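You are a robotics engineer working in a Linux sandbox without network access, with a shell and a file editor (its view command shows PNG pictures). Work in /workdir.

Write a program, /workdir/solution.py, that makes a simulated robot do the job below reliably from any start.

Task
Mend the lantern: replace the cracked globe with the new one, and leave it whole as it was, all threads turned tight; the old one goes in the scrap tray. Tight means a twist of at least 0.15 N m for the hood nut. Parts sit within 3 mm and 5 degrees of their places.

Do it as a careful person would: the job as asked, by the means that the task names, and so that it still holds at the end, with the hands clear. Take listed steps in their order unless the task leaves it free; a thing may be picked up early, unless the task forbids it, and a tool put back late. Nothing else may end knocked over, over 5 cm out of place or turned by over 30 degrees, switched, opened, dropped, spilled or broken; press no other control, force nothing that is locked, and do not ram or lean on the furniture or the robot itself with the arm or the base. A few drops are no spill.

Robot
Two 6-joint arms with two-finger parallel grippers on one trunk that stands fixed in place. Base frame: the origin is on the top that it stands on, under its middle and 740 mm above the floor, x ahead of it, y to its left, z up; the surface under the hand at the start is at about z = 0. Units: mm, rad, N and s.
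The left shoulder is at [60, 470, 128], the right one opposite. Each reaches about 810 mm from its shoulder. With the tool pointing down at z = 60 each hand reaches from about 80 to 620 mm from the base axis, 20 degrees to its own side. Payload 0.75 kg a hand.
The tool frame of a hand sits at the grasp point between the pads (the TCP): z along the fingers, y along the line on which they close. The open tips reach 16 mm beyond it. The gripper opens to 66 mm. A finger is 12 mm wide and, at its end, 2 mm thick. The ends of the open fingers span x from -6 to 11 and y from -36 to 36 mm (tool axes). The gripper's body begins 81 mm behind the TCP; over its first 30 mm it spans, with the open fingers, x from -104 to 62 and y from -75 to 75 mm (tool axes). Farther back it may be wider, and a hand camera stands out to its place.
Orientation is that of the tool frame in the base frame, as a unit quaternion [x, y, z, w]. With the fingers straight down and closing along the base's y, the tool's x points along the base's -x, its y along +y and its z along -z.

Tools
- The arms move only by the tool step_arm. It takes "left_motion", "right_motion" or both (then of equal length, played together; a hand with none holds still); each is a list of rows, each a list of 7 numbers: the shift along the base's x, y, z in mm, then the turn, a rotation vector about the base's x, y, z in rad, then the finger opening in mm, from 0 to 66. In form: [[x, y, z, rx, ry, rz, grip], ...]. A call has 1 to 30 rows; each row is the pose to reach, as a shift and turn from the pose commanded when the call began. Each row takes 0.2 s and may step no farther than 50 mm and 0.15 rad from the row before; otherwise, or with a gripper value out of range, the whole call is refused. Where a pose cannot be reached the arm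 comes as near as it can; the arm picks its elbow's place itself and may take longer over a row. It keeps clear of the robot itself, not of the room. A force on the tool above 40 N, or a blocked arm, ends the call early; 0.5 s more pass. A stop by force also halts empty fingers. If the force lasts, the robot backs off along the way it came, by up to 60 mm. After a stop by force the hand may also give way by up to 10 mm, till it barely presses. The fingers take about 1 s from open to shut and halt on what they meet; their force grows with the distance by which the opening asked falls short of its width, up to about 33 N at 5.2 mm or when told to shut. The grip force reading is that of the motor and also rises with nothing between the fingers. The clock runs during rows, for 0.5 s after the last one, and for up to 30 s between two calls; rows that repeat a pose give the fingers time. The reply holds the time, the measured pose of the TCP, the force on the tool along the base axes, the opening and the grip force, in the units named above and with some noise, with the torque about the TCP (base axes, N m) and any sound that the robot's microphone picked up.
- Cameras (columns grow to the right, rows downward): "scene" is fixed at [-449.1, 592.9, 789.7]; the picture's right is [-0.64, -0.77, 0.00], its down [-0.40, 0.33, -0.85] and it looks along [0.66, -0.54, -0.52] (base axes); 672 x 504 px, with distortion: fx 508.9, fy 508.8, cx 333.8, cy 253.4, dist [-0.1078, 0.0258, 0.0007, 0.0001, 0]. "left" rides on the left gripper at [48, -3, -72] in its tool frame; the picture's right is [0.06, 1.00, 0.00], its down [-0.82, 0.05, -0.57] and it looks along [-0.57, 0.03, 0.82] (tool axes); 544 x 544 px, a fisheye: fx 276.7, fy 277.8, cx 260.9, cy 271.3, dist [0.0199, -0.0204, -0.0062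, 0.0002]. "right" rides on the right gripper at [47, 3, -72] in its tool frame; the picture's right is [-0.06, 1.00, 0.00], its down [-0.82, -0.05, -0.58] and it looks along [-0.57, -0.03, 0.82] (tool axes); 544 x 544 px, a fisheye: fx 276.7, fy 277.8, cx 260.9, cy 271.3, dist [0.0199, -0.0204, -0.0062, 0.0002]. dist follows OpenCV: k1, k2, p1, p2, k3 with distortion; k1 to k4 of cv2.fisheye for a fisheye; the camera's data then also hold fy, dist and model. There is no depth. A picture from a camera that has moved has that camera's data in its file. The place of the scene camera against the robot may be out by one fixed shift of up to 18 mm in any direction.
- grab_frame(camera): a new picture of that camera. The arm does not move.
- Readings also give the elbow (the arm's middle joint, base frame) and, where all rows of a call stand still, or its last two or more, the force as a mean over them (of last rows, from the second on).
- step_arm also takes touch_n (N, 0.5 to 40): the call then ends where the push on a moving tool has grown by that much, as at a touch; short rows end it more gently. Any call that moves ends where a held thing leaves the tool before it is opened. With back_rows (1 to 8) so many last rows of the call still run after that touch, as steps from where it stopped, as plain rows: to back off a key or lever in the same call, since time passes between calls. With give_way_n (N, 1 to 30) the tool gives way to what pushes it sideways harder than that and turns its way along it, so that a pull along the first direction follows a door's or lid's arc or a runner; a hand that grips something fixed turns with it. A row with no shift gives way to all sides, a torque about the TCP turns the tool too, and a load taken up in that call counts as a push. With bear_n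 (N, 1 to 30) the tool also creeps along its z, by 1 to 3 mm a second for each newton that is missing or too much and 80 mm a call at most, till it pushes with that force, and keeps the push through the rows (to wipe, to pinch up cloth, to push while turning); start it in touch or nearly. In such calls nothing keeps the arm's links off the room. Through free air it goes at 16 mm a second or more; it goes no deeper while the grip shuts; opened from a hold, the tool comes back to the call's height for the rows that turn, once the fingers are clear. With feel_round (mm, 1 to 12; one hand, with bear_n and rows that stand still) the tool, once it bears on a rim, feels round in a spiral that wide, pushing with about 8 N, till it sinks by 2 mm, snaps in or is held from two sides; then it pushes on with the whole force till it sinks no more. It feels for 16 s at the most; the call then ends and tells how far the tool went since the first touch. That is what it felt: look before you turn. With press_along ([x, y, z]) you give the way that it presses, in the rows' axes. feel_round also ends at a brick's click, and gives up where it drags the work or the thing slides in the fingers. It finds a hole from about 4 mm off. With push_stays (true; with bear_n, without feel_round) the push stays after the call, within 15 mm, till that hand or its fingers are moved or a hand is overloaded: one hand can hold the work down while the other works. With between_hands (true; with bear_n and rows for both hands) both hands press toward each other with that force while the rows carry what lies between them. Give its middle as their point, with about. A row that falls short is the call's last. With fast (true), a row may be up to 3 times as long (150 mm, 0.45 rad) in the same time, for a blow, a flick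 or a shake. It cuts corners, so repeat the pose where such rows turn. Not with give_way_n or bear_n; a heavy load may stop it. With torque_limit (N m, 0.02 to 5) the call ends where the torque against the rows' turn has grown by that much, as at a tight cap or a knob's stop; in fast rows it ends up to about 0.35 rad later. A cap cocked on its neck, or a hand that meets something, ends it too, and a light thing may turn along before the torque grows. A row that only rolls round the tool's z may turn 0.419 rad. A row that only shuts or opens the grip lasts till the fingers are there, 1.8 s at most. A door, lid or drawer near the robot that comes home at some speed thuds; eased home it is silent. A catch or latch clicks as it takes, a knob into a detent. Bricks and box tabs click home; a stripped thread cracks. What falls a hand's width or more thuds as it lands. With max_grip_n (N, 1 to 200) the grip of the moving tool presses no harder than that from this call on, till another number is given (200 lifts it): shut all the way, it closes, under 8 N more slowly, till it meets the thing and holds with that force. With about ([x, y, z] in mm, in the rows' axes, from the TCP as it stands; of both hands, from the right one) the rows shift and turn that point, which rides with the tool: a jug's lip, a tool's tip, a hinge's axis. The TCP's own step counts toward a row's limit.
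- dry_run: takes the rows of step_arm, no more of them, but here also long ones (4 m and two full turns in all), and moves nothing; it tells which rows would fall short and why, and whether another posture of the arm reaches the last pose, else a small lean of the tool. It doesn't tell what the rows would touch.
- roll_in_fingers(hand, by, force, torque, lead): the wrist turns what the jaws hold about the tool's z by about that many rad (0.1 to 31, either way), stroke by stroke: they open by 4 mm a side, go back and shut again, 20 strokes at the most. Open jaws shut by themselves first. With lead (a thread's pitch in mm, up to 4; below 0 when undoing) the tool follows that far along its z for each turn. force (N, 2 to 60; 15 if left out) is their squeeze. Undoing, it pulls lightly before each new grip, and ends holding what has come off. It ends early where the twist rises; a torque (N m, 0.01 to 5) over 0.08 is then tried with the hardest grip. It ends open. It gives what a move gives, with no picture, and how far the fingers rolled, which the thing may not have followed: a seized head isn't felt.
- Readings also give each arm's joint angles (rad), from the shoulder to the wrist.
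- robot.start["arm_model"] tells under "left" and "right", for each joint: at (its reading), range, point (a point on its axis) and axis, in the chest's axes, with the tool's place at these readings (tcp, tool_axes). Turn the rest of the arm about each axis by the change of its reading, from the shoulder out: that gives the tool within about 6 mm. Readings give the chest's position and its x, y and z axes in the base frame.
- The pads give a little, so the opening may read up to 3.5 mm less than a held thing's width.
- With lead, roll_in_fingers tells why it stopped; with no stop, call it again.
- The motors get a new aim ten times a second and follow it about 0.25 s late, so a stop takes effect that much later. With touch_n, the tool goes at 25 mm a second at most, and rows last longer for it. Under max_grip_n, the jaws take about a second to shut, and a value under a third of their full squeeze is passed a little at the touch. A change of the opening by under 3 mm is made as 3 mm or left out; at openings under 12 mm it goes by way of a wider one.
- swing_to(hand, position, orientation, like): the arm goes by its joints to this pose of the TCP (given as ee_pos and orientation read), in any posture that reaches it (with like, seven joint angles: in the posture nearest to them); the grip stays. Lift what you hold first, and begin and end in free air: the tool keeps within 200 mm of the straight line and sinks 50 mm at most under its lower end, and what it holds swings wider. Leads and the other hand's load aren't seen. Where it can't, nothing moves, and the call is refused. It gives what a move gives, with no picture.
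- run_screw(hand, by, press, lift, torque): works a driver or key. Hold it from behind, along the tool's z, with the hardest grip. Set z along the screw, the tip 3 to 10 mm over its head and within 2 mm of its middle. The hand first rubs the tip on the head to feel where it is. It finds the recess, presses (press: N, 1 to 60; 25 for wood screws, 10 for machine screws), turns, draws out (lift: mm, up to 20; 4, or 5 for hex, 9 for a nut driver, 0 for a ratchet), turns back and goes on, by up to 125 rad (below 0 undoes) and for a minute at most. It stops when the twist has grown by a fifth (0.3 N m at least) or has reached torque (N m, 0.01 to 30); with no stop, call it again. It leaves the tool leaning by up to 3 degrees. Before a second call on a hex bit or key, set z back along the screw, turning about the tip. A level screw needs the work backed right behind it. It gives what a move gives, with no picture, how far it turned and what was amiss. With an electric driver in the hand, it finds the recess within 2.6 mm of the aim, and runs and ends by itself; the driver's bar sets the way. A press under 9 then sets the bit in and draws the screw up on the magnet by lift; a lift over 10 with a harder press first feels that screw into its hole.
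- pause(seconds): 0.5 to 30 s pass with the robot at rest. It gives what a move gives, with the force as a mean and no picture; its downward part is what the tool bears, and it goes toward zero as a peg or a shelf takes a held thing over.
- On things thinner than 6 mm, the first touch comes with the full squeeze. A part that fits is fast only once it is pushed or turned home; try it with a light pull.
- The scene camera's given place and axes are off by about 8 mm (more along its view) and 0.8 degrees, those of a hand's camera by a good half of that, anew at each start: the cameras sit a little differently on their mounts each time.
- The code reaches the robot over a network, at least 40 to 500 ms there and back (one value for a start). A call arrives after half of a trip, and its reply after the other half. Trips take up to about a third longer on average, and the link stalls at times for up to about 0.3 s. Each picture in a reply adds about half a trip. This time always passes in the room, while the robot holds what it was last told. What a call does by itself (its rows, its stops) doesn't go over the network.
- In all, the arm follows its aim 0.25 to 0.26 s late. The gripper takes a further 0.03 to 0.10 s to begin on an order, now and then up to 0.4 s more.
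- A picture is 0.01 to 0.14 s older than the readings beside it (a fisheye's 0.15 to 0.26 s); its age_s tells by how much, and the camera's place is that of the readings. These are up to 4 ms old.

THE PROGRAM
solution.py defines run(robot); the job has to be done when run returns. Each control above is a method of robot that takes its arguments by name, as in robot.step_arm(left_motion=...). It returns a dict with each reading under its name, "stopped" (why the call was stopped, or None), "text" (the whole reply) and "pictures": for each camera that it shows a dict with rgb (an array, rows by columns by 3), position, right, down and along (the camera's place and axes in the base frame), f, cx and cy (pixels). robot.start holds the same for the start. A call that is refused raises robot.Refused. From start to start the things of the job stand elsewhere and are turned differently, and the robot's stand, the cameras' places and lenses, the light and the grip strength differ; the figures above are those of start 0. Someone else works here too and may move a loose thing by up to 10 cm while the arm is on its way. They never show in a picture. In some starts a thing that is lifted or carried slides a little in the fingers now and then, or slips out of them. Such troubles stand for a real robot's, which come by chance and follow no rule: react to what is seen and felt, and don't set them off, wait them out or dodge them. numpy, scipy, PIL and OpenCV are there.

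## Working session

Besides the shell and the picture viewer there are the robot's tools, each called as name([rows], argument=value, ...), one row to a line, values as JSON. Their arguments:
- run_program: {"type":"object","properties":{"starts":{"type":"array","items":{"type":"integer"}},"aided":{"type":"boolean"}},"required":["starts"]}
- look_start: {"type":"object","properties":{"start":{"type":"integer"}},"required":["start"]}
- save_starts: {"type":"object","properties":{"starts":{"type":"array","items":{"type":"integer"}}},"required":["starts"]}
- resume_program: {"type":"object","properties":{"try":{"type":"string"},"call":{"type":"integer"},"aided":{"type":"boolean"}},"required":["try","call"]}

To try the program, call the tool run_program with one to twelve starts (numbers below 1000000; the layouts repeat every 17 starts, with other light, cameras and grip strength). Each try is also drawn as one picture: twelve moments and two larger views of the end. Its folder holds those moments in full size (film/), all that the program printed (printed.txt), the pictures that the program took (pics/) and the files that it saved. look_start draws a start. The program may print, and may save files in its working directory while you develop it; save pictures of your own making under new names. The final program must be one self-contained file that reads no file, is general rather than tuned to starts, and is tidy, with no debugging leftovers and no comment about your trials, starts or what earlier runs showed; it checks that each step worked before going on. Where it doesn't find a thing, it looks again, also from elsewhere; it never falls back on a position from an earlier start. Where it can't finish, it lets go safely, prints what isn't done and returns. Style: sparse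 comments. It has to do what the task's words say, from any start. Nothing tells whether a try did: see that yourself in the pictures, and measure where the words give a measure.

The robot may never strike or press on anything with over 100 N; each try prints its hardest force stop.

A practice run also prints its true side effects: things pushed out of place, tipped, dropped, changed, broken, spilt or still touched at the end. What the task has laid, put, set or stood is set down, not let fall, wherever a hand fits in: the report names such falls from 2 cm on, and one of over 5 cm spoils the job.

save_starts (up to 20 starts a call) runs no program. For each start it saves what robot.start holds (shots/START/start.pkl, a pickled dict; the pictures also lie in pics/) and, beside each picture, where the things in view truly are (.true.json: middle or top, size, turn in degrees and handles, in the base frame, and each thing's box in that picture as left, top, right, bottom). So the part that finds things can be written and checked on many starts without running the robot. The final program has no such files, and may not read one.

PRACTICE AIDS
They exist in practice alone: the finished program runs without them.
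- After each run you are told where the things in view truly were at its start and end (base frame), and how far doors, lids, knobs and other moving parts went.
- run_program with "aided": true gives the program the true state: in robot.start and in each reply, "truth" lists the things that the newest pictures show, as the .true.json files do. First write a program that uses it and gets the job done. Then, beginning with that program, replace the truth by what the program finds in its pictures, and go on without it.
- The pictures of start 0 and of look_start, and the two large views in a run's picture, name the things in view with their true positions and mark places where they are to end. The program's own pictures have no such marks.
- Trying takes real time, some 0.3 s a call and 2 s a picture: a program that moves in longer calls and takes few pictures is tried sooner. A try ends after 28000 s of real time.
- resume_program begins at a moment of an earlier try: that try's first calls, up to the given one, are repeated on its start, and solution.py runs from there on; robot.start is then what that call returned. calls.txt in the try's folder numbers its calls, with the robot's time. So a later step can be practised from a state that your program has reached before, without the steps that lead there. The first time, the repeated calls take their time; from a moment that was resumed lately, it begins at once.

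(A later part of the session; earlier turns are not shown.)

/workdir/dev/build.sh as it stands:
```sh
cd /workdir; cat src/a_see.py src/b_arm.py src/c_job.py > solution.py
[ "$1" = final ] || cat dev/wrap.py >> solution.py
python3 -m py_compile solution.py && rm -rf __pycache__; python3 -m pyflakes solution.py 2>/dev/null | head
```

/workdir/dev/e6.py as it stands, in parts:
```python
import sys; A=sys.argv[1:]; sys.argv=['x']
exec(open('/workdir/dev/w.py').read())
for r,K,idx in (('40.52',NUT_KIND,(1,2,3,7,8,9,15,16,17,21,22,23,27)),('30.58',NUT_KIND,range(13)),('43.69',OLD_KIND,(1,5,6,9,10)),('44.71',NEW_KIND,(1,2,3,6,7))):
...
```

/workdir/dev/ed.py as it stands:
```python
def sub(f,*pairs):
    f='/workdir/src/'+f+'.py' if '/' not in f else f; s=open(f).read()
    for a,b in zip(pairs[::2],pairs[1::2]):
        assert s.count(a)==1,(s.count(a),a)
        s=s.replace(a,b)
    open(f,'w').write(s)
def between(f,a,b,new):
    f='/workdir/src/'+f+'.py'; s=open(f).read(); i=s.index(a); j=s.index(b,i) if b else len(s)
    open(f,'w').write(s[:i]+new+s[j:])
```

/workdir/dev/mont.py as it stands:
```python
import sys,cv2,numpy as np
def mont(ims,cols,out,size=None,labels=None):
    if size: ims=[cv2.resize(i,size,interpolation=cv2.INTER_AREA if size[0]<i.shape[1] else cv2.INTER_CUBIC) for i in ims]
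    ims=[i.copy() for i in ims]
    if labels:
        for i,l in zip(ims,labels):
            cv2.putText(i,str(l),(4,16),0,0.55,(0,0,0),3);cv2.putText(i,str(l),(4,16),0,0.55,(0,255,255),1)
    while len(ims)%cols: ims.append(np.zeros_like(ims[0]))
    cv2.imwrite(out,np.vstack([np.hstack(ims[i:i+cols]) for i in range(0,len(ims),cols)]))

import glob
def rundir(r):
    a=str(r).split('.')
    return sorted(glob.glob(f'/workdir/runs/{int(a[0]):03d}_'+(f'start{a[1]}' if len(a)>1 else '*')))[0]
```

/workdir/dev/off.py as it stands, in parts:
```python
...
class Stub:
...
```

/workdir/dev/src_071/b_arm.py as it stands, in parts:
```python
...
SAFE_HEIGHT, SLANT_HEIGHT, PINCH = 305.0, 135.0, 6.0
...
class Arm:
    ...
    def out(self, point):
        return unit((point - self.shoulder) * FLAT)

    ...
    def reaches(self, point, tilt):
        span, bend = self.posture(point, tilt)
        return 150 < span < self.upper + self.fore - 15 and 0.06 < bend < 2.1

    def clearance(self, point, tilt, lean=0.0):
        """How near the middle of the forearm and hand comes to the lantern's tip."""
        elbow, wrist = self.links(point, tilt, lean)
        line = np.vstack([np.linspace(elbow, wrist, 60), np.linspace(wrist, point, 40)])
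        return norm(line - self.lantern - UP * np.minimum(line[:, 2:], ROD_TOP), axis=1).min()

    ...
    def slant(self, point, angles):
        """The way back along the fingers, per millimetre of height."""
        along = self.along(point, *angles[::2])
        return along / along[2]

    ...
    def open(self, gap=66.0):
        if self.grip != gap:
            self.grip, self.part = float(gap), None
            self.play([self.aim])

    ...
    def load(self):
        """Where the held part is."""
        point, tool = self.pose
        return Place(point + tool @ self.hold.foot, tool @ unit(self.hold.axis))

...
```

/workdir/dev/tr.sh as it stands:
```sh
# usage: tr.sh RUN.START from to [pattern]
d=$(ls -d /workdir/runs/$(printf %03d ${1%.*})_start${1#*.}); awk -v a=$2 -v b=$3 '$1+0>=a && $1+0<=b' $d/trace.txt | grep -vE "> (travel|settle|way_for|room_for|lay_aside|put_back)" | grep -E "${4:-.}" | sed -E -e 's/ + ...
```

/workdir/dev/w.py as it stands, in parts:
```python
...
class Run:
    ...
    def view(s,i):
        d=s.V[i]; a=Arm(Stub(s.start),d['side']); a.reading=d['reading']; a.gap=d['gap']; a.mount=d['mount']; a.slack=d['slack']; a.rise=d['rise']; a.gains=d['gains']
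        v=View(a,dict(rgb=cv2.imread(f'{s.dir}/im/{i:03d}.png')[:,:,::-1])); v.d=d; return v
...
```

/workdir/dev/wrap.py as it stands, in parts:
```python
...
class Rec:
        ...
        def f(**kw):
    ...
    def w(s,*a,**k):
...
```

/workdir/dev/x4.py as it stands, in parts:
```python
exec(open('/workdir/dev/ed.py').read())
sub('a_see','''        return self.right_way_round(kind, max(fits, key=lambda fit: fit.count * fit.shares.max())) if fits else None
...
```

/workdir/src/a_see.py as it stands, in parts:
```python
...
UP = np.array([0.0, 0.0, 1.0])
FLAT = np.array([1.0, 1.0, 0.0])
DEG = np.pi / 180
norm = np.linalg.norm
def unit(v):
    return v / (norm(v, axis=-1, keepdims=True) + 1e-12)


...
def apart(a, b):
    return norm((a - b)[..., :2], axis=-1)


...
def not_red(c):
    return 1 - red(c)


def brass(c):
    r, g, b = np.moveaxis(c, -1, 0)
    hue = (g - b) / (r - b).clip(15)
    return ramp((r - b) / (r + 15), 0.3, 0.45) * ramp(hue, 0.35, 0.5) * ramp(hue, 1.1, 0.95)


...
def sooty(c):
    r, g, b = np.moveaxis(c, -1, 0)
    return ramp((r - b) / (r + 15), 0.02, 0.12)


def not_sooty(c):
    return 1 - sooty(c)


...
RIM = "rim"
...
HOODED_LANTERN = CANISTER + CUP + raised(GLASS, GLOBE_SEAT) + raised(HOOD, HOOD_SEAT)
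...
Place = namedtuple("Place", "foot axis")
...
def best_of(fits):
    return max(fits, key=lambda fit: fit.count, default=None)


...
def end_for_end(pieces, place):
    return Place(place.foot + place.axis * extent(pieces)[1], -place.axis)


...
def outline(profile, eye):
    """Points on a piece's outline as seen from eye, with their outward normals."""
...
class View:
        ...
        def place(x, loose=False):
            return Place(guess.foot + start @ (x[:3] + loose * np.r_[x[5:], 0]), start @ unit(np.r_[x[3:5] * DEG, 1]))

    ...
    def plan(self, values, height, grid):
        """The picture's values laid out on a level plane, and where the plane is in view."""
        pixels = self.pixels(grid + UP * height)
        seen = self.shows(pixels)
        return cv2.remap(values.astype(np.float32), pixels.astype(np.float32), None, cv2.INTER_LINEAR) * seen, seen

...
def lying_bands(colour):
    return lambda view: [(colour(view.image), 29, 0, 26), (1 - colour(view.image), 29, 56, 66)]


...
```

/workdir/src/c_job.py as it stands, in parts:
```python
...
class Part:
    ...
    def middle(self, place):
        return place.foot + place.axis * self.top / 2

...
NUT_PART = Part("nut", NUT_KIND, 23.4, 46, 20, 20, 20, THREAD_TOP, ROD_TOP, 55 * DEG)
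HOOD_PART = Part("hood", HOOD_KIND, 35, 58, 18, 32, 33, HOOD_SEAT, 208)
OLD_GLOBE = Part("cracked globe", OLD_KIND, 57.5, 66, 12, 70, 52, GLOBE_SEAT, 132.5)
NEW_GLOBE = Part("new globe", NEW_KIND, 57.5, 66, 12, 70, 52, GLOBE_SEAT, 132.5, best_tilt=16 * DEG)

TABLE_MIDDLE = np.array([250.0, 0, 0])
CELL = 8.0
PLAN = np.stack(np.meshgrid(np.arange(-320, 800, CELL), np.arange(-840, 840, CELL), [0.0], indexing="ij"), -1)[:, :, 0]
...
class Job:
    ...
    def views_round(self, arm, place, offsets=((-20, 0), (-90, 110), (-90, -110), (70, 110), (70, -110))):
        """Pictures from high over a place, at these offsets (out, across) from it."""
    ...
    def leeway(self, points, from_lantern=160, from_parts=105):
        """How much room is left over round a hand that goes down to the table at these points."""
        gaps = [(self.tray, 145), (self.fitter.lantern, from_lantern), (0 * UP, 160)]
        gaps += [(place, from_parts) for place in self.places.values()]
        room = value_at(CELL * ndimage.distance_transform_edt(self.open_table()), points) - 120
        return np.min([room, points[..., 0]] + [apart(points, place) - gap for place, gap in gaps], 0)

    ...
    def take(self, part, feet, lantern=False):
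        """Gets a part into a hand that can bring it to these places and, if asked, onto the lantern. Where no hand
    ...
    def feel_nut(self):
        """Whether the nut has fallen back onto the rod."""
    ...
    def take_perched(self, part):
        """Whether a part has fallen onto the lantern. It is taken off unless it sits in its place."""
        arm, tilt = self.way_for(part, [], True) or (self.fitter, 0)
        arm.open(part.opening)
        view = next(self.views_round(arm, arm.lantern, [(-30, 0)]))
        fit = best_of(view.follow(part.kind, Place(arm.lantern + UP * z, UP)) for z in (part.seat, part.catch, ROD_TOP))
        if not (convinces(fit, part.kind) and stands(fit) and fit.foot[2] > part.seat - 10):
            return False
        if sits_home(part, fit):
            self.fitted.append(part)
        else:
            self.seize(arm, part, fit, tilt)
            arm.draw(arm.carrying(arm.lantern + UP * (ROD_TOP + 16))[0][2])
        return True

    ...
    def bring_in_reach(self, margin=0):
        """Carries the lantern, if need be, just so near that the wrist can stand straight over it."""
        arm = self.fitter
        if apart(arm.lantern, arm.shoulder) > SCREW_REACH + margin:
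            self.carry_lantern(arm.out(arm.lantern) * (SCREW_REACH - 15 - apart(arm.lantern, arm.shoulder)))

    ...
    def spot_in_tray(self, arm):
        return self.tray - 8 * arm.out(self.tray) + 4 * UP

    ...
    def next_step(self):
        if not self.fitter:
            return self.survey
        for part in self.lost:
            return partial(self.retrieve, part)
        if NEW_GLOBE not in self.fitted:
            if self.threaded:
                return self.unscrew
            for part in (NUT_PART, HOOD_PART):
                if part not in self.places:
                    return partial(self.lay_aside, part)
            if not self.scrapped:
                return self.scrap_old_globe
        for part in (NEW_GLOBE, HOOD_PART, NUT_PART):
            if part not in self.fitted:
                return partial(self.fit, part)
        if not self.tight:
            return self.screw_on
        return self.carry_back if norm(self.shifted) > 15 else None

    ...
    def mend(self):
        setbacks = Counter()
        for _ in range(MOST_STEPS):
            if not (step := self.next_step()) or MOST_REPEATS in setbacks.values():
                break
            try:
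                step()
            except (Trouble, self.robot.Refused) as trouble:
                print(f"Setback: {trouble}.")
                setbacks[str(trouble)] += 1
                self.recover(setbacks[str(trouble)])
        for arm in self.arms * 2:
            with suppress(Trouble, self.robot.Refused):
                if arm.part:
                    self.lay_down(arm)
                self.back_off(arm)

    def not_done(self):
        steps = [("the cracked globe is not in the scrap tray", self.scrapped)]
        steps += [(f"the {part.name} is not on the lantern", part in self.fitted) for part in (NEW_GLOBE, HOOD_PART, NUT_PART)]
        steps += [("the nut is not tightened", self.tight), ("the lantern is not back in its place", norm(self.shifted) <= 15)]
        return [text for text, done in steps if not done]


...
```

```bash
cd /workdir; awk '/> tighten/{on=1; print "tighten"} /> free_nut/{on=0} on' runs/079_start140/trace.txt | grep -E "roll|follow|^tighten" | sed -E 's/.* (roll|follow) . goal \[[^]]*\] t-?[0-9]+ r(\S+) off \[([^]]*)\].*gap (\S+) F \[([^]]*)\] Tz (\S+).*/\1 \2 off[\3] gap \4 F[\5] T \6/' | tr -s ' ' | tail -32; F=1 W=170 bash dev/tr.sh 79.143 612 670 "follow|goal| r \[|hold|touch" | cut -c1-150 | head -24
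```

```text
roll -0.30 off[ 0.1 -0.4 6.3] gap 23.9 F[2.2, -3.3, 9.2] T 0.13
roll -0.10 off[ 0.1 -0.4 6.3] gap 23.9 F[3.1, -1.9, 6.6] T 0.18
roll 0.10 off[ 0.1 -0.4 6.2] gap 23.9 F[2.2, -3.1, 7.4] T 0.11
roll 0.30 off[ 0.1 -0.5 6.2] gap 23.9 F[1.6, -0.8, 4.9] T 0.12
roll 0.50 off[ 0.1 -0.5 6.2] gap 23.9 F[0.8, -0.6, 4.4] T 0.14
roll 0.70 off[ 0.1 -0.5 6.1] gap 23.9 F[1.8, -0.9, 5.8] T 0.12
roll 0.90 off[-0. -0.5 6.1] gap 23.9 F[-1.1, 1.9, 1.4] T 0.2
follow 0.90 off[ 0. -0.5 10. ] gap 23.9 F[3.4, -4.6, 13.0] T 0.17
roll 0.96 off[ 0. -0.5 10. ] gap 23.9 F[3.5, -3.7, 13.0] T 0.21
roll 1.02 off[-0.1 -0.4 9.9] gap 23.9 F[-3.1, 4.8, 4.1] T 0.25
roll 1.08 off[-0.1 -0.4 9.9] gap 23.9 F[-3.4, 4.9, 3.5] T 0.35
roll 1.14 off[-0.1 -0.4 9.9] gap 23.9 F[-3.1, 5.0, 3.3] T 0.34
roll 1.20 off[-0.2 -0.4 9.7] gap 23.9 F[-3.9, 6.1, 1.7] T 0.28
roll 1.26 off[-0.1 -0.3 9.4] gap 23.9 F[1.2, -2.1, 10.1] T 0.23
roll 1.32 off[ 0. -0.2 9.1] gap 23.6 F[-3.1, 6.5, 2.1] T 0.19
roll 1.38 off[ 0.1 -0.3 8.8] gap 23.2 F[3.2, -3.1, 9.1] T 0.14
tighten
roll -1.30 off[ 1.8 -0.6 6.6] gap 23.9 F[4.5, -8.5, 11.2] T 0.36
follow -1.30 off[ 1.7 -0.6 10.5] gap 23.9 F[4.5, -8.1, 12.7] T 0.21
roll -1.24 off[ 1.5 -0.6 10.1] gap 23.9 F[3.4, -8.5, 12.1] T 0.35
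roll -1.18 off[ 1.6 -0.8 9.8] gap 23.9 F[4.8, -7.2, 13.0] T 0.31
roll -1.12 off[ 1.7 -0.8 9.5] gap 23.9 F[3.8, -5.7, 9.7] T 0.27
roll -1.06 off[ 1.6 -1. 9.3] gap 23.9 F[0.6, -0.4, 4.7] T 0.22
roll -1.00 off[ 1. -1.3 9.1] gap 23.6 F[-0.5, 0.1, 6.3] T 0.11
roll -0.94 off[ 0.8 -1.5 9. ] gap 23.2 F[0.2, -0.1, 6.2] T 0.22
roll -0.88 off[ 0.9 -1.5 8.7] gap 23.2 F[3.6, -7.0, 10.8] T 0.3
roll -0.82 off[ 0.9 -1.5 8.5] gap 23.2 F[3.4, -7.3, 12.4] T 0.39
tighten
roll -1.30 off[ 1.7 -1.6 6.6] gap 23.2 F[3.2, -6.0, 10.1] T 0.37
follow -1.30 off[ 1.5 -1.7 10.5] gap 23.2 F[4.7, -8.1, 13.8] T 0.21
roll -1.24 off[ 1.5 -1.7 10.3] gap 23.2 F[3.2, -7.5, 11.5] T 0.46
roll -1.18 off[ 1.5 -1.7 10.2] gap 23.2 F[0.6, -2.9, 9.3] T 0.46
 613.5 r [162.7 -146.6 266.8] t0 off [1.3 1. 1.2] rot [-0. -0.2 -0.] trim [-1.1 -2. -2.] gap 23.1 F [2.5, 8.6, 5.1] Tz -0.07
 615.5 r [162.7 -146.6 266.8] t0 off [-1.5 -0.7 -0.8] rot [-0. -0.2 -0.1] trim [-2.3 -2.8 -2.8] gap 23.1 F [1.2, 7.1, 3.8] Tz -0.09
 617.5 r [162.7 -146.6 266.8] t0 off [1.2 -0.9 -0.] rot [0. 0.1 0.1] trim [-0.9 -2.3 -2.2] gap 23.1 F [1.5, 7.8, 4.4] Tz -0.09
 617.5 check_hold v60 Fit([163.9 -145.6 247.] tilt[0.1 -1.] [0. 0.58] n30) hold [-0.1 0. 19.8] [0.8 -0.4 -57.3]
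 620.7 r [162.7 -146.6 262.8] t0 off [-0.5 -1. 0.4] rot [-0. 0.1 0.1] trim [-1.9 -1.6 -2.2] gap 23.1 F [1.7, 7.6, 3.4] Tz -0.04
 621.9 r [162.7 -146.6 259.8] t0 off [-1.2 -0.9 -0.5] rot [-0. 0.1 0.1] trim [-1.9 -1.6 -2.2] gap 23.1 F [2.0, 7.9, 4.1] Tz 0.0
 623.1 r [162.7 -146.6 256.8] t0 off [-0.5 -1.1 0.5] rot [-0. 0.1 0.] trim [-1.9 -1.6 -2.2] gap 23.1 F [1.7, 7.0, 3.6] Tz 0.04
 624.3 r [162.7 -146.6 253.8] t0 off [-0.8 -1. 1.6] rot [-0.1 -0.1 0.] trim [-1.9 -1.6 -2.2] gap 23.1 F [2.4, 7.8, 5.2] Tz 0.03
 625.5 r [162.7 -146.6 250.8] t0 off [-1. -1.1 4.6] rot [0. -0.6 0.] trim [-1.9 -1.6 -2.2] gap 23.1 F [2.6, 7.2, 7.5] Tz 0.11
 626.7 r [162.7 -146.6 247.8] t0 off [-1.1 -1. 7.6] rot [-0. -1. -0.] trim [-1.9 -1.6 -2.2] gap 23.1 F [1.6, 4.4, 10.6] Tz 0.06
 627.9 r [162.7 -146.6 244.8] t0 off [-1.2 -1. 10.7] rot [0. -1.8 0.1] trim [-1.9 -1.6 -2.2] gap 23.1 F [0.4, 3.6, 12.8] Tz 0.05
 627.9 touch_down True foot [163.5 -147.3 235.8] lantern [163.3 -145.4]
 627.9 check_hold v61 Fit([163.3 -147.2 236.1] tilt[-0.1 -4.6] [0. 0.54] n28) hold [-0.2 0.2 19.6] [2.5 -1.3 -57.2]
 630.2 r [162.7 -146.6 254.8] t0 off [-3. -1.2 0.4] rot [-0.1 0. 0.] trim [0.1 -1.6 -2.2] gap 23.1 F [-1.6, -6.6, -5.3] Tz 0.11
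 631.6 r [162.7 -146.6 269.5] t0 off [-0.6 -1.1 0.9] rot [0.1 0. -0.] trim [2.4 -1.6 -2.2] gap 23.1 F [-2.4, -7.4, -6.5] Tz -0.04
 633.6 r [163.3 -145.4 269.5] t-3 off [0.8 1. 1.] rot [0.2 0.1 0.3] trim [-1.9 -1.6 -2.2] gap 23.1 F [1.2, 7.8, 4.3] Tz 0.05
 633.6 check_hold v63 Fit([162. -144.9 251.7] tilt[1.2 -2.] [0. 0.57] n29) hold [-0.1 0.3 18.8] [4.2 -1.5 -57.1]
 636.9 r [161.6 -144.7 283.8] t-4 off [-5.2 -1.4 2.5] rot [-0.1 0. -0.4] trim [-1.9 -1.6 -2.2] gap 23.1 F [-2.1, -5.6, -5.1] Tz 0.02
 638.9 r [161.6 -144.7 268.8] t-4 off [-0.5 0.9 1.1] rot [-0.1 0. 0.] trim [-1.9 -1.6 -2.2] gap 23.1 F [2.3, 9.0, 4.2] Tz 0.03
 641.0 r [161.6 -144.7 268.8] t-4 off [1.8 0. 0.3] rot [-0.1 0. -0.1] trim [-1.5 -2.3 -2.9] gap 23.1 F [1.4, 9.1, 4.1] Tz 0.02
 643.0 r [161.6 -144.7 268.8] t-4 off [-0.4 1. -0.] rot [-0.1 0. 0.1] trim [-3.1 -2.3 -3.1] gap 23.1 F [1.2, 8.3, 4.5] Tz -0.01
 645.0 r [161.6 -144.7 268.8] t-4 off [-0.6 -1.5 -0.] rot [0.3 -0. -0.3] trim [-2.7 -3.2 -3.1] gap 23.1 F [2.2, 9.1, 3.8] Tz -0.1
 646.2 r [161.6 -144.7 264.8] t-4 off [-0.4 -3. -0.] rot [-0.2 0.1 -0.4] trim [-2.2 -1.9 -3.] gap 23.1 F [2.7, 7.8, 3.9] Tz 0.08
 646.2 check_hold v64 Fit([163.7 -146.9 245.7] tilt[1.2 -0.7] [0. 0.53] n28) hold [-0.4 0.3 19.1] [4.5 -1.6 -57.1]
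```

```bash
cd /workdir; cat dev/off.py | head -30; cat > dev/plan_sim.py <<'E'
import sys; N=int(sys.argv[1]); seed=int(sys.argv[2]); sys.argv=['x']
exec(open('/workdir/dev/w.py').read())
import collections
R=Run('79.136'); L=pickle.load(open('/workdir/runs/079_start136/ck_14.pkl','rb')); rng=np.random.default_rng(seed); out=collections.Counter()
def pol(r,a): return r*np.array([np.cos(a*DEG),np.sin(a*DEG),0])
class Sim(Job):
    def approach_lantern(s,a): pass
    def lift_off(s,p,a,t): s.fitted.remove(p); a.part=p; s.log.append(f'{p.name[:4]}:{a.side[0]}{t/DEG:.0f}')
    def pick_up(s,p,a,t): del s.places[p]; a.part=p; s.log.append(f'{p.name[:4]}:{a.side[0]}{t/DEG:.0f}')
    def set_down(s,a,f):
        p=a.part; a.part=None
        if apart(f,s.tray)>30: s.worst=min(s.worst,float(s.leeway(f[None])[0]))
        s.places[p]=f*FLAT
    def put_on(s,a,p): a.part=None; s.fitted.append(p)
    def carry_lantern(s,way):
        s.shifted=s.shifted+way; s.log.append(f'carry{norm(way):.0f}')
        for a in s.arms: a.lantern=a.lantern+way
    def unscrew(s): s.bring_in_reach(); s.threaded=False
    def screw_on(s): s.tight=True
    def scrap_old_globe(s):
        if a:=s.take(OLD_GLOBE,[s.spot_in_tray(s.fitter)]): s.set_down(a,s.spot_in_tray(a)); s.scrapped=True
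for k in range(N):
    lan=np.array([rng.uniform(140,350),rng.uniform(-250,70),0])
    while True:
        tray=lan+pol(rng.uniform(190,300),rng.uniform(45,125)); globe=lan+pol(rng.uniform(150,300),rng.uniform(-150,-15)); leaf=lan+pol(rng.uniform(300,480),rng.uniform(-70,15))
        if norm(tray)>170 and globe[0]>25 and norm(globe)>150 and apart(globe,np.array([60,-470,0]))>170 and apart(leaf,globe)>210 and leaf[0]>400: break
    j=Sim(Stub(R.start)); j.log=[]; j.worst=99; j.tray=tray; j.places={NEW_GLOBE:globe}
    for a in j.arms: a.lantern=lan
    j.fitter=min(j.arms,key=lambda a:apart(a.shoulder,lan)); u=unit(leaf); d=PLAN-leaf
    j.free=(PLAN[...,0]>-40)&(PLAN[...,0]<640)&(abs(PLAN[...,1])<620)&~((abs(d@u-20)<80)&(abs(d@np.cross(UP,u))<170))&(apart(PLAN,0*UP)>60)
    for a in j.arms: j.free&=apart(PLAN,a.shoulder)>105
    try:
        for n in range(25):
            if not (st:=j.next_step()): break
            st()
        res='ok' if n<24 else 'loop'
    except Trouble as t: res=str(t)
    if res=='ok' and j.worst<-25: res='tight'
    out[res]+=1
    if res!='ok': print(res,lan[:2].round(),tray[:2].round(),globe[:2].round(),round(j.worst),*j.log[:12],flush=True)
print(out)
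E
(timeout 570 python3 dev/plan_sim.py 80 1 > /tmp/o1.txt 2>&1 &) ; timeout 570 python3 dev/plan_sim.py 80 2 > /tmp/o2.txt 2>&1; sleep 10; cat /tmp/o1.txt /tmp/o2.txt | cut -c1-190 | tail -40
```

```text
import sys,glob,json,pickle,time; sys.path.insert(0,'/workdir/dev')
from mont import *
for f in ('a_see','b_arm'): exec(compile(open(f'/workdir/src/{f}.py').read(),f,'exec'))
np.set_printoptions(precision=2, suppress=True, linewidth=200)
class Stub:
    Refused=KeyError
    def __init__(s,start): s.start=start
def shot(s): return pickle.load(open(f'/workdir/shots/{s}/start.pkl','rb'))
def truths(s):
    T={}
    for c in('scene','left','right'):
        for o in json.load(open(f'/workdir/shots/{s}/pics/000_{c}.true.json'))['things']: T.setdefault(o['name'],np.array(o.get('centre',o.get('top')),float))
    return T
def loadlog(r):
    L=pickle.load(open(rundir(r)+'/log.pkl','rb'))
    for d in L:
        for p in (d.get('pictures') or {}).values():
            if isinstance(p['rgb'],str): p['rgb']=cv2.imread(rundir(r)+'/'+p['rgb'])[:,:,::-1].copy()
    return L
def draw(v,items,k=2,mask=False):
    im=cv2.resize(v.image.clip(0,255).astype(np.uint8)[:,:,::-1],None,fx=k,fy=k,interpolation=cv2.INTER_CUBIC)
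    if mask: im[cv2.resize(v.clear,None,fx=k,fy=k)==0,0]=120
    for pieces,place in items:
        for one in pieces:
            if one.colour is None: continue
            sp,_=v.visible_outline(one,pieces,place)
            for p in v.pixels(sp): cv2.circle(im,tuple((((p+.5)*k-.5)*16).astype(int).tolist()),14,(255,0,255),-1,cv2.LINE_AA,4)
    return im
Traceback (most recent call last):
  File "/workdir/dev/plan_sim.py", line 4, in <module>
    R=Run('79.136'); L=pickle.load(open('/workdir/runs/079_start136/ck_14.pkl','rb')); rng=np.random.default_rng(seed); out=collections.Counter()
                                   ~~~~^^^^^^^^^^^^^^^^^^^^^^^^^^^^^^^^^^^^^^^^^^^^^
FileNotFoundError: [Errno 2] No such file or directory: '/workdir/runs/079_start136/ck_14.pkl'
Traceback (most recent call last):
  File "/workdir/dev/plan_sim.py", line 4, in <module>
    R=Run('79.136'); L=pickle.load(open('/workdir/runs/079_start136/ck_14.pkl','rb')); rng=np.random.default_rng(seed); out=collections.Counter()
                                   ~~~~^^^^^^^^^^^^^^^^^^^^^^^^^^^^^^^^^^^^^^^^^^^^^
FileNotFoundError: [Errno 2] No such file or directory: '/workdir/runs/079_start136/ck_14.pkl'
```

```bash
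cd /workdir; sed -i "s/ L=pickle.load(open('.workdir.runs.079_start136.ck_14.pkl','rb'));//" dev/plan_sim.py; (timeout 560 python3 dev/plan_sim.py 80 1 > /tmp/o1.txt 2>&1 &) ; timeout 560 python3 dev/plan_sim.py 80 2 > /tmp/o2.txt 2>&1; sleep 15; cat /tmp/o1.txt /tmp/o2.txt | cut -c1-190 | tail -40
```

```text
Counter({'ok': 80})
Counter({'ok': 80})
```

```bash
cd /workdir; awk 'length>120{print FILENAME":"FNR": "$0}' src/*.py | sed 's/^src.//' | cut -c1-175
```

```text
a_see.py:300:         for start, parts in ((0, np.linspace(0, 0.9, 14)), (2, np.linspace(0.2, 0.8, 6)), (3, np.linspace(0.06, 1, 20))):
a_see.py:391:             if other is not one and other.colour is not RIM and not (one.colour is RIM and other.colour in (None, glassy)):
a_see.py:400:         """Fits a part's outline. spread is how far it may lie from the guess: sideways, in height, in degrees of tilt."""
a_see.py:462:         """Likely places of a thing with their scores, best first. Each band (values, height, from, to) should be full."""
a_see.py:470:             full, seen = (cv2.filter2D(m.astype(np.float32), -1, band / band.sum()) for m in self.plan(values, height, grid))
a_see.py:500:         spots = [spot for bands in {kind.bands, kind.lying} - {None} for _, spot in self.spot(bands(self), near, within, kind.cell)
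a_see.py:506:             fit = self.fit(kind.pieces, Place(foot, axis), (radius / 2, radius / 2, 2 if axis[2] else 10), kind.leeway[1])
a_see.py:530:             found += self.spot(bands, near, within, 4, lambda x, y: np.maximum(abs(c * x + s * y) - 10, abs(c * y - s * x)))
a_see.py:559:     return [(sooty(view.image) * (1 - brass(view.image)) * not_red(view.image), 60, 18, 28), (not_sooty(view.image), 45, 50, 65)]
a_see.py:574: NEW_KIND = Kind(CLEAR_GLOBE, clear_bands, 2, ((10, 8, 2), (10, 6, 5, 3, 2)), [(0.3, 0.7), (0.6, 0.4), (0.7, 0)], lying_bands(glassy))
b_arm.py:18:     """One arm. A pose is the grasp point, the tool's tilt away from the shoulder (0 is down), its roll and its sideways lean."""
b_arm.py:198:         tilts = [t for t in tilt + np.arange(-80, 81, 2) * DEG if min(tilt, 0) - 0.2 < t < 1.5 and self.reaches(point, t)]
b_arm.py:238:         way_in = [(point + height * self.slant(point, angles), *angles) for height in np.linspace(SLANT_HEIGHT - point[2], PINCH, 8)]
b_arm.py:270:             self.twist = (self.twist + np.linalg.solve(axes.T @ axes + 0.1 * np.eye(3), axes.T @ askew)).clip(-0.08, 0.08)
c_job.py:26:         return end_for_end(self.kind.pieces, place) if not self.kind.hollow and place.axis @ tool @ [0.3, 0, 1] > 0 else place
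c_job.py:180:         if fit := best_of(f for f in fits if f.shares.max() > 0.45 and apart(part.middle(f), part.middle(load)) < most_aside):
c_job.py:226:         return ndimage.binary_closing(np.any([self.free] + [apart(PLAN, place) < size for place, size in known], 0), iterations=2)
c_job.py:235:         return np.max([unknown * SAFE_HEIGHT] + [(apart(PLAN, place) < size) * height for place, size, height in things], 0)
c_job.py:314:         low, high = (view.fit(HOODED_LANTERN, Place(view.arm.lantern + UP * z, UP), (4, 2, 2), (8, 4, 2)) for z in (0, 24))
c_job.py:403:         if apart(near, self.fitter.lantern) < 150 and (self.feel_nut() if part is NUT_PART else self.take_perched(part)):
c_job.py:447:         """Looks closely for a lost part at a spot, and picks it up unless it stands well. Returns whether it was there."""
c_job.py:493:             if abs(axis[1]) > 0.2 and not by_ends or not arm.reaches(point, tilt) or arm.clearance(point, tilt, lean) < 42:
c_job.py:498:                 cost = 10 * crowding + 150 * view.plan(covered, 0, tips[None])[0].mean() + 25 * abs(pitch) + 2 * abs(roll)
c_job.py:499:                 grips.append((cost + (75 + 50 * norm(axis[::2]) if by_ends else left_over + 50 * abs(axis[1])), tilt, roll, lean))
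c_job.py:504:         """Puts the held part down in the clear, as nearly upright as the wrist allows, and lets it tip onto its foot."""
c_job.py:738:         steps += [(f"the {part.name} is not on the lantern", part in self.fitted) for part in (NEW_GLOBE, HOOD_PART, NUT_PART)]
c_job.py:739:         steps += [("the nut is not tightened", self.tight), ("the lantern is not back in its place", norm(self.shifted) <= 15)]
```

```bash
cd /workdir; cp -r src dev/src_079; cat > /tmp/e.py <<'E'
exec(open('/workdir/dev/ed.py').read())
sub('a_see',
'''        for start, parts in ((0, np.linspace(0, 0.9, 14)), (2, np.linspace(0.2, 0.8, 6)), (3, np.linspace(0.06, 1, 20))):
            edge = corners[start + 1] - corners[start]
            points.append(corners[start] + edge * parts[:, None])
            directions.append(np.tile(-side * unit(edge), (len(parts), 1)))
''','''        for start, first, last, count in ((0, 0, 0.9, 14), (2, 0.2, 0.8, 6), (3, 0.06, 1, 20)):
            edge = corners[start + 1] - corners[start]
            points.append(corners[start] + edge * np.linspace(first, last, count)[:, None])
            directions.append(np.tile(-side * unit(edge), (count, 1)))
''',
'''            if other is not one and other.colour is not RIM and not (one.colour is RIM and other.colour in (None, glassy)):
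''','''            see_through = other.colour is RIM or one.colour is RIM and other.colour in (None, glassy)
            if other is not one and not see_through:
''',
'"""Fits a part\'s outline. spread is how far it may lie from the guess: sideways, in height, in degrees of tilt."""',
'"""Fits a part\'s outline. spread is how far it may lie from the guess: sideways, up, in degrees of tilt."""',
'"""Likely places of a thing with their scores, best first. Each band (values, height, from, to) should be full."""',
'"""A thing\'s likely places and their scores, best first. Each band (values, height, from, to) should be full."""',
'''            full, seen = (cv2.filter2D(m.astype(np.float32), -1, band / band.sum()) for m in self.plan(values, height, grid))
''','''            full, seen = (cv2.filter2D(np.float32(m), -1, band / band.sum()) for m in self.plan(values, height, grid))
''',
'''        spots = [spot for bands in {kind.bands, kind.lying} - {None} for _, spot in self.spot(bands(self), near, within, kind.cell)
''','''        spots = [spot for bands in {kind.bands, kind.lying} - {None}
                 for _, spot in self.spot(bands(self), near, within, kind.cell)
''',
'''            fit = self.fit(kind.pieces, Place(foot, axis), (radius / 2, radius / 2, 2 if axis[2] else 10), kind.leeway[1])
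''','''            spread = (radius / 2, radius / 2, 2 if axis[2] else 10)
            fit = self.fit(kind.pieces, Place(foot, axis), spread, kind.leeway[1])
''',
'''            found += self.spot(bands, near, within, 4, lambda x, y: np.maximum(abs(c * x + s * y) - 10, abs(c * y - s * x)))
''','''            found += self.spot(bands, near, within, 4,
                               lambda x, y: np.maximum(abs(c * x + s * y) - 10, abs(c * y - s * x)))
''',
'''    return [(sooty(view.image) * (1 - brass(view.image)) * not_red(view.image), 60, 18, 28), (not_sooty(view.image), 45, 50, 65)]
''','''    soot = sooty(view.image) * (1 - brass(view.image)) * not_red(view.image)
    return [(soot, 60, 18, 28), (not_sooty(view.image), 45, 50, 65)]
''',
'''[(0.3, 0.7), (0.6, 0.4), (0.7, 0)], lying_bands(glassy))''','''[(0.3, 0.7), (0.6, 0.4), (0.7, 0)],
                lying_bands(glassy))''')
sub('b_arm',
'"""One arm. A pose is the grasp point, the tool\'s tilt away from the shoulder (0 is down), its roll and its sideways lean."""',
'"""One arm. A pose is the grasp point, the tool\'s tilt away from the shoulder (0 is down), its roll and its lean."""',
'''        tilts = [t for t in tilt + np.arange(-80, 81, 2) * DEG if min(tilt, 0) - 0.2 < t < 1.5 and self.reaches(point, t)]
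''','''        tilts = tilt + np.arange(-80, 81, 2) * DEG
        tilts = [t for t in tilts if min(tilt, 0) - 0.2 < t < 1.5 and self.reaches(point, t)]
''',
'''        way_in = [(point + height * self.slant(point, angles), *angles) for height in np.linspace(SLANT_HEIGHT - point[2], PINCH, 8)]
''','''        heights = np.linspace(SLANT_HEIGHT - point[2], PINCH, 8)
        way_in = [(point + height * self.slant(point, angles), *angles) for height in heights]
''',
'''            self.twist = (self.twist + np.linalg.solve(axes.T @ axes + 0.1 * np.eye(3), axes.T @ askew)).clip(-0.08, 0.08)
''','''            untwist = np.linalg.solve(axes.T @ axes + 0.1 * np.eye(3), axes.T @ askew)
            self.twist = (self.twist + untwist).clip(-0.08, 0.08)
''')
sub('c_job',
'''        return end_for_end(self.kind.pieces, place) if not self.kind.hollow and place.axis @ tool @ [0.3, 0, 1] > 0 else place
''','''        faces_away = place.axis @ tool @ [0.3, 0, 1] > 0
        return end_for_end(self.kind.pieces, place) if faces_away and not self.kind.hollow else place
''',
'''        if fit := best_of(f for f in fits if f.shares.max() > 0.45 and apart(part.middle(f), part.middle(load)) < most_aside):
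''','''        fits = [fit for fit in fits if apart(part.middle(fit), part.middle(load)) < most_aside]
        if fit := best_of(fit for fit in fits if fit.shares.max() > 0.45):
''',
'''        return ndimage.binary_closing(np.any([self.free] + [apart(PLAN, place) < size for place, size in known], 0), iterations=2)
''','''        cells = np.any([self.free] + [apart(PLAN, place) < size for place, size in known], 0)
        return ndimage.binary_closing(cells, iterations=2)
''',
'''        return np.max([unknown * SAFE_HEIGHT] + [(apart(PLAN, place) < size) * height for place, size, height in things], 0)
''','''        heights = [(apart(PLAN, place) < size) * height for place, size, height in things]
        return np.max([unknown * SAFE_HEIGHT, *heights], 0)
''',
'''        low, high = (view.fit(HOODED_LANTERN, Place(view.arm.lantern + UP * z, UP), (4, 2, 2), (8, 4, 2)) for z in (0, 24))
''','''        low, high = (view.fit(HOODED_LANTERN, Place(view.arm.lantern + UP * z, UP), (4, 2, 2), (8, 4, 2))
                     for z in (0, 24))
''',
'''        if apart(near, self.fitter.lantern) < 150 and (self.feel_nut() if part is NUT_PART else self.take_perched(part)):
''','''        by_lantern = apart(near, self.fitter.lantern) < 150
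        if by_lantern and (self.feel_nut() if part is NUT_PART else self.take_perched(part)):
''',
'"""Looks closely for a lost part at a spot, and picks it up unless it stands well. Returns whether it was there."""',
'"""Whether a closer look finds a lost part at a spot. It is picked up unless it stands well."""',
'''            if abs(axis[1]) > 0.2 and not by_ends or not arm.reaches(point, tilt) or arm.clearance(point, tilt, lean) < 42:
                continue
''','''            square = by_ends or abs(axis[1]) <= 0.2
            if not square or not arm.reaches(point, tilt) or arm.clearance(point, tilt, lean) < 42:
                continue
''',
'''                cost = 10 * crowding + 150 * view.plan(covered, 0, tips[None])[0].mean() + 25 * abs(pitch) + 2 * abs(roll)
                grips.append((cost + (75 + 50 * norm(axis[::2]) if by_ends else left_over + 50 * abs(axis[1])), tilt, roll, lean))
''','''                in_the_way = 10 * crowding + 150 * view.plan(covered, 0, tips[None])[0].mean()
                askew = 75 + 50 * norm(axis[::2]) if by_ends else left_over + 50 * abs(axis[1])
                grips.append((in_the_way + askew + 25 * abs(pitch) + 2 * abs(roll), tilt, roll, lean))
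''',
'"""Puts the held part down in the clear, as nearly upright as the wrist allows, and lets it tip onto its foot."""',
'"""Puts the held part down in the clear, as upright as the wrist allows, and lets it tip onto its foot."""',
'''        view = next(self.views_round(arm, arm.lantern, [(-30, 0)]))
''','''        view = next(self.views_round(arm, arm.lantern, ((-30, 0), (-150, 0))))
''',
'''            except (Trouble, self.robot.Refused) as trouble:
                print(f"Setback''','''            except Exception as trouble:
                print(f"Setback''')
between('c_job','''        steps = [("the cracked globe is not in''','''        return [text for''','''        steps = [("the cracked globe is not in the scrap tray", self.scrapped),
                 *((f"the {part.name} is not on the lantern", part in self.fitted) for part in NEW_STACK),
                 ("the nut is not tightened", self.tight),
                 ("the lantern is not back in its place", norm(self.shifted) <= 15)]
''')
sub('c_job','''        for part in (NEW_GLOBE, HOOD_PART, NUT_PART):
            if part not in self.fitted:''','''        for part in NEW_STACK:
            if part not in self.fitted:''','''best_tilt=16 * DEG)
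''','''best_tilt=16 * DEG)
NEW_STACK = (NEW_GLOBE, HOOD_PART, NUT_PART)
''')
E
python3 /tmp/e.py; bash dev/build.sh; awk 'length>121{print FILENAME":"FNR": "length}' src/*.py; python3 dev/plan_sim.py 3 1; grep -n "not_done" -A8 src/c_job.py | head -12
```

```text
Counter({'ok': 3})
745:    def not_done(self):
746-        steps = [("the cracked globe is not in the scrap tray", self.scrapped),
747-                 *((f"the {part.name} is not on the lantern", part in self.fitted) for part in NEW_STACK),
748-                 ("the nut is not tightened", self.tight),
749-                 ("the lantern is not back in its place", norm(self.shifted) <= 15)]
750-        return [text for text, done in steps if not done]
751-
752-
753-def run(robot):
--
756:    left = job.not_done()
757-    print("Not done: " + "; ".join(left) + "." if left else "The lantern is mended.")
```

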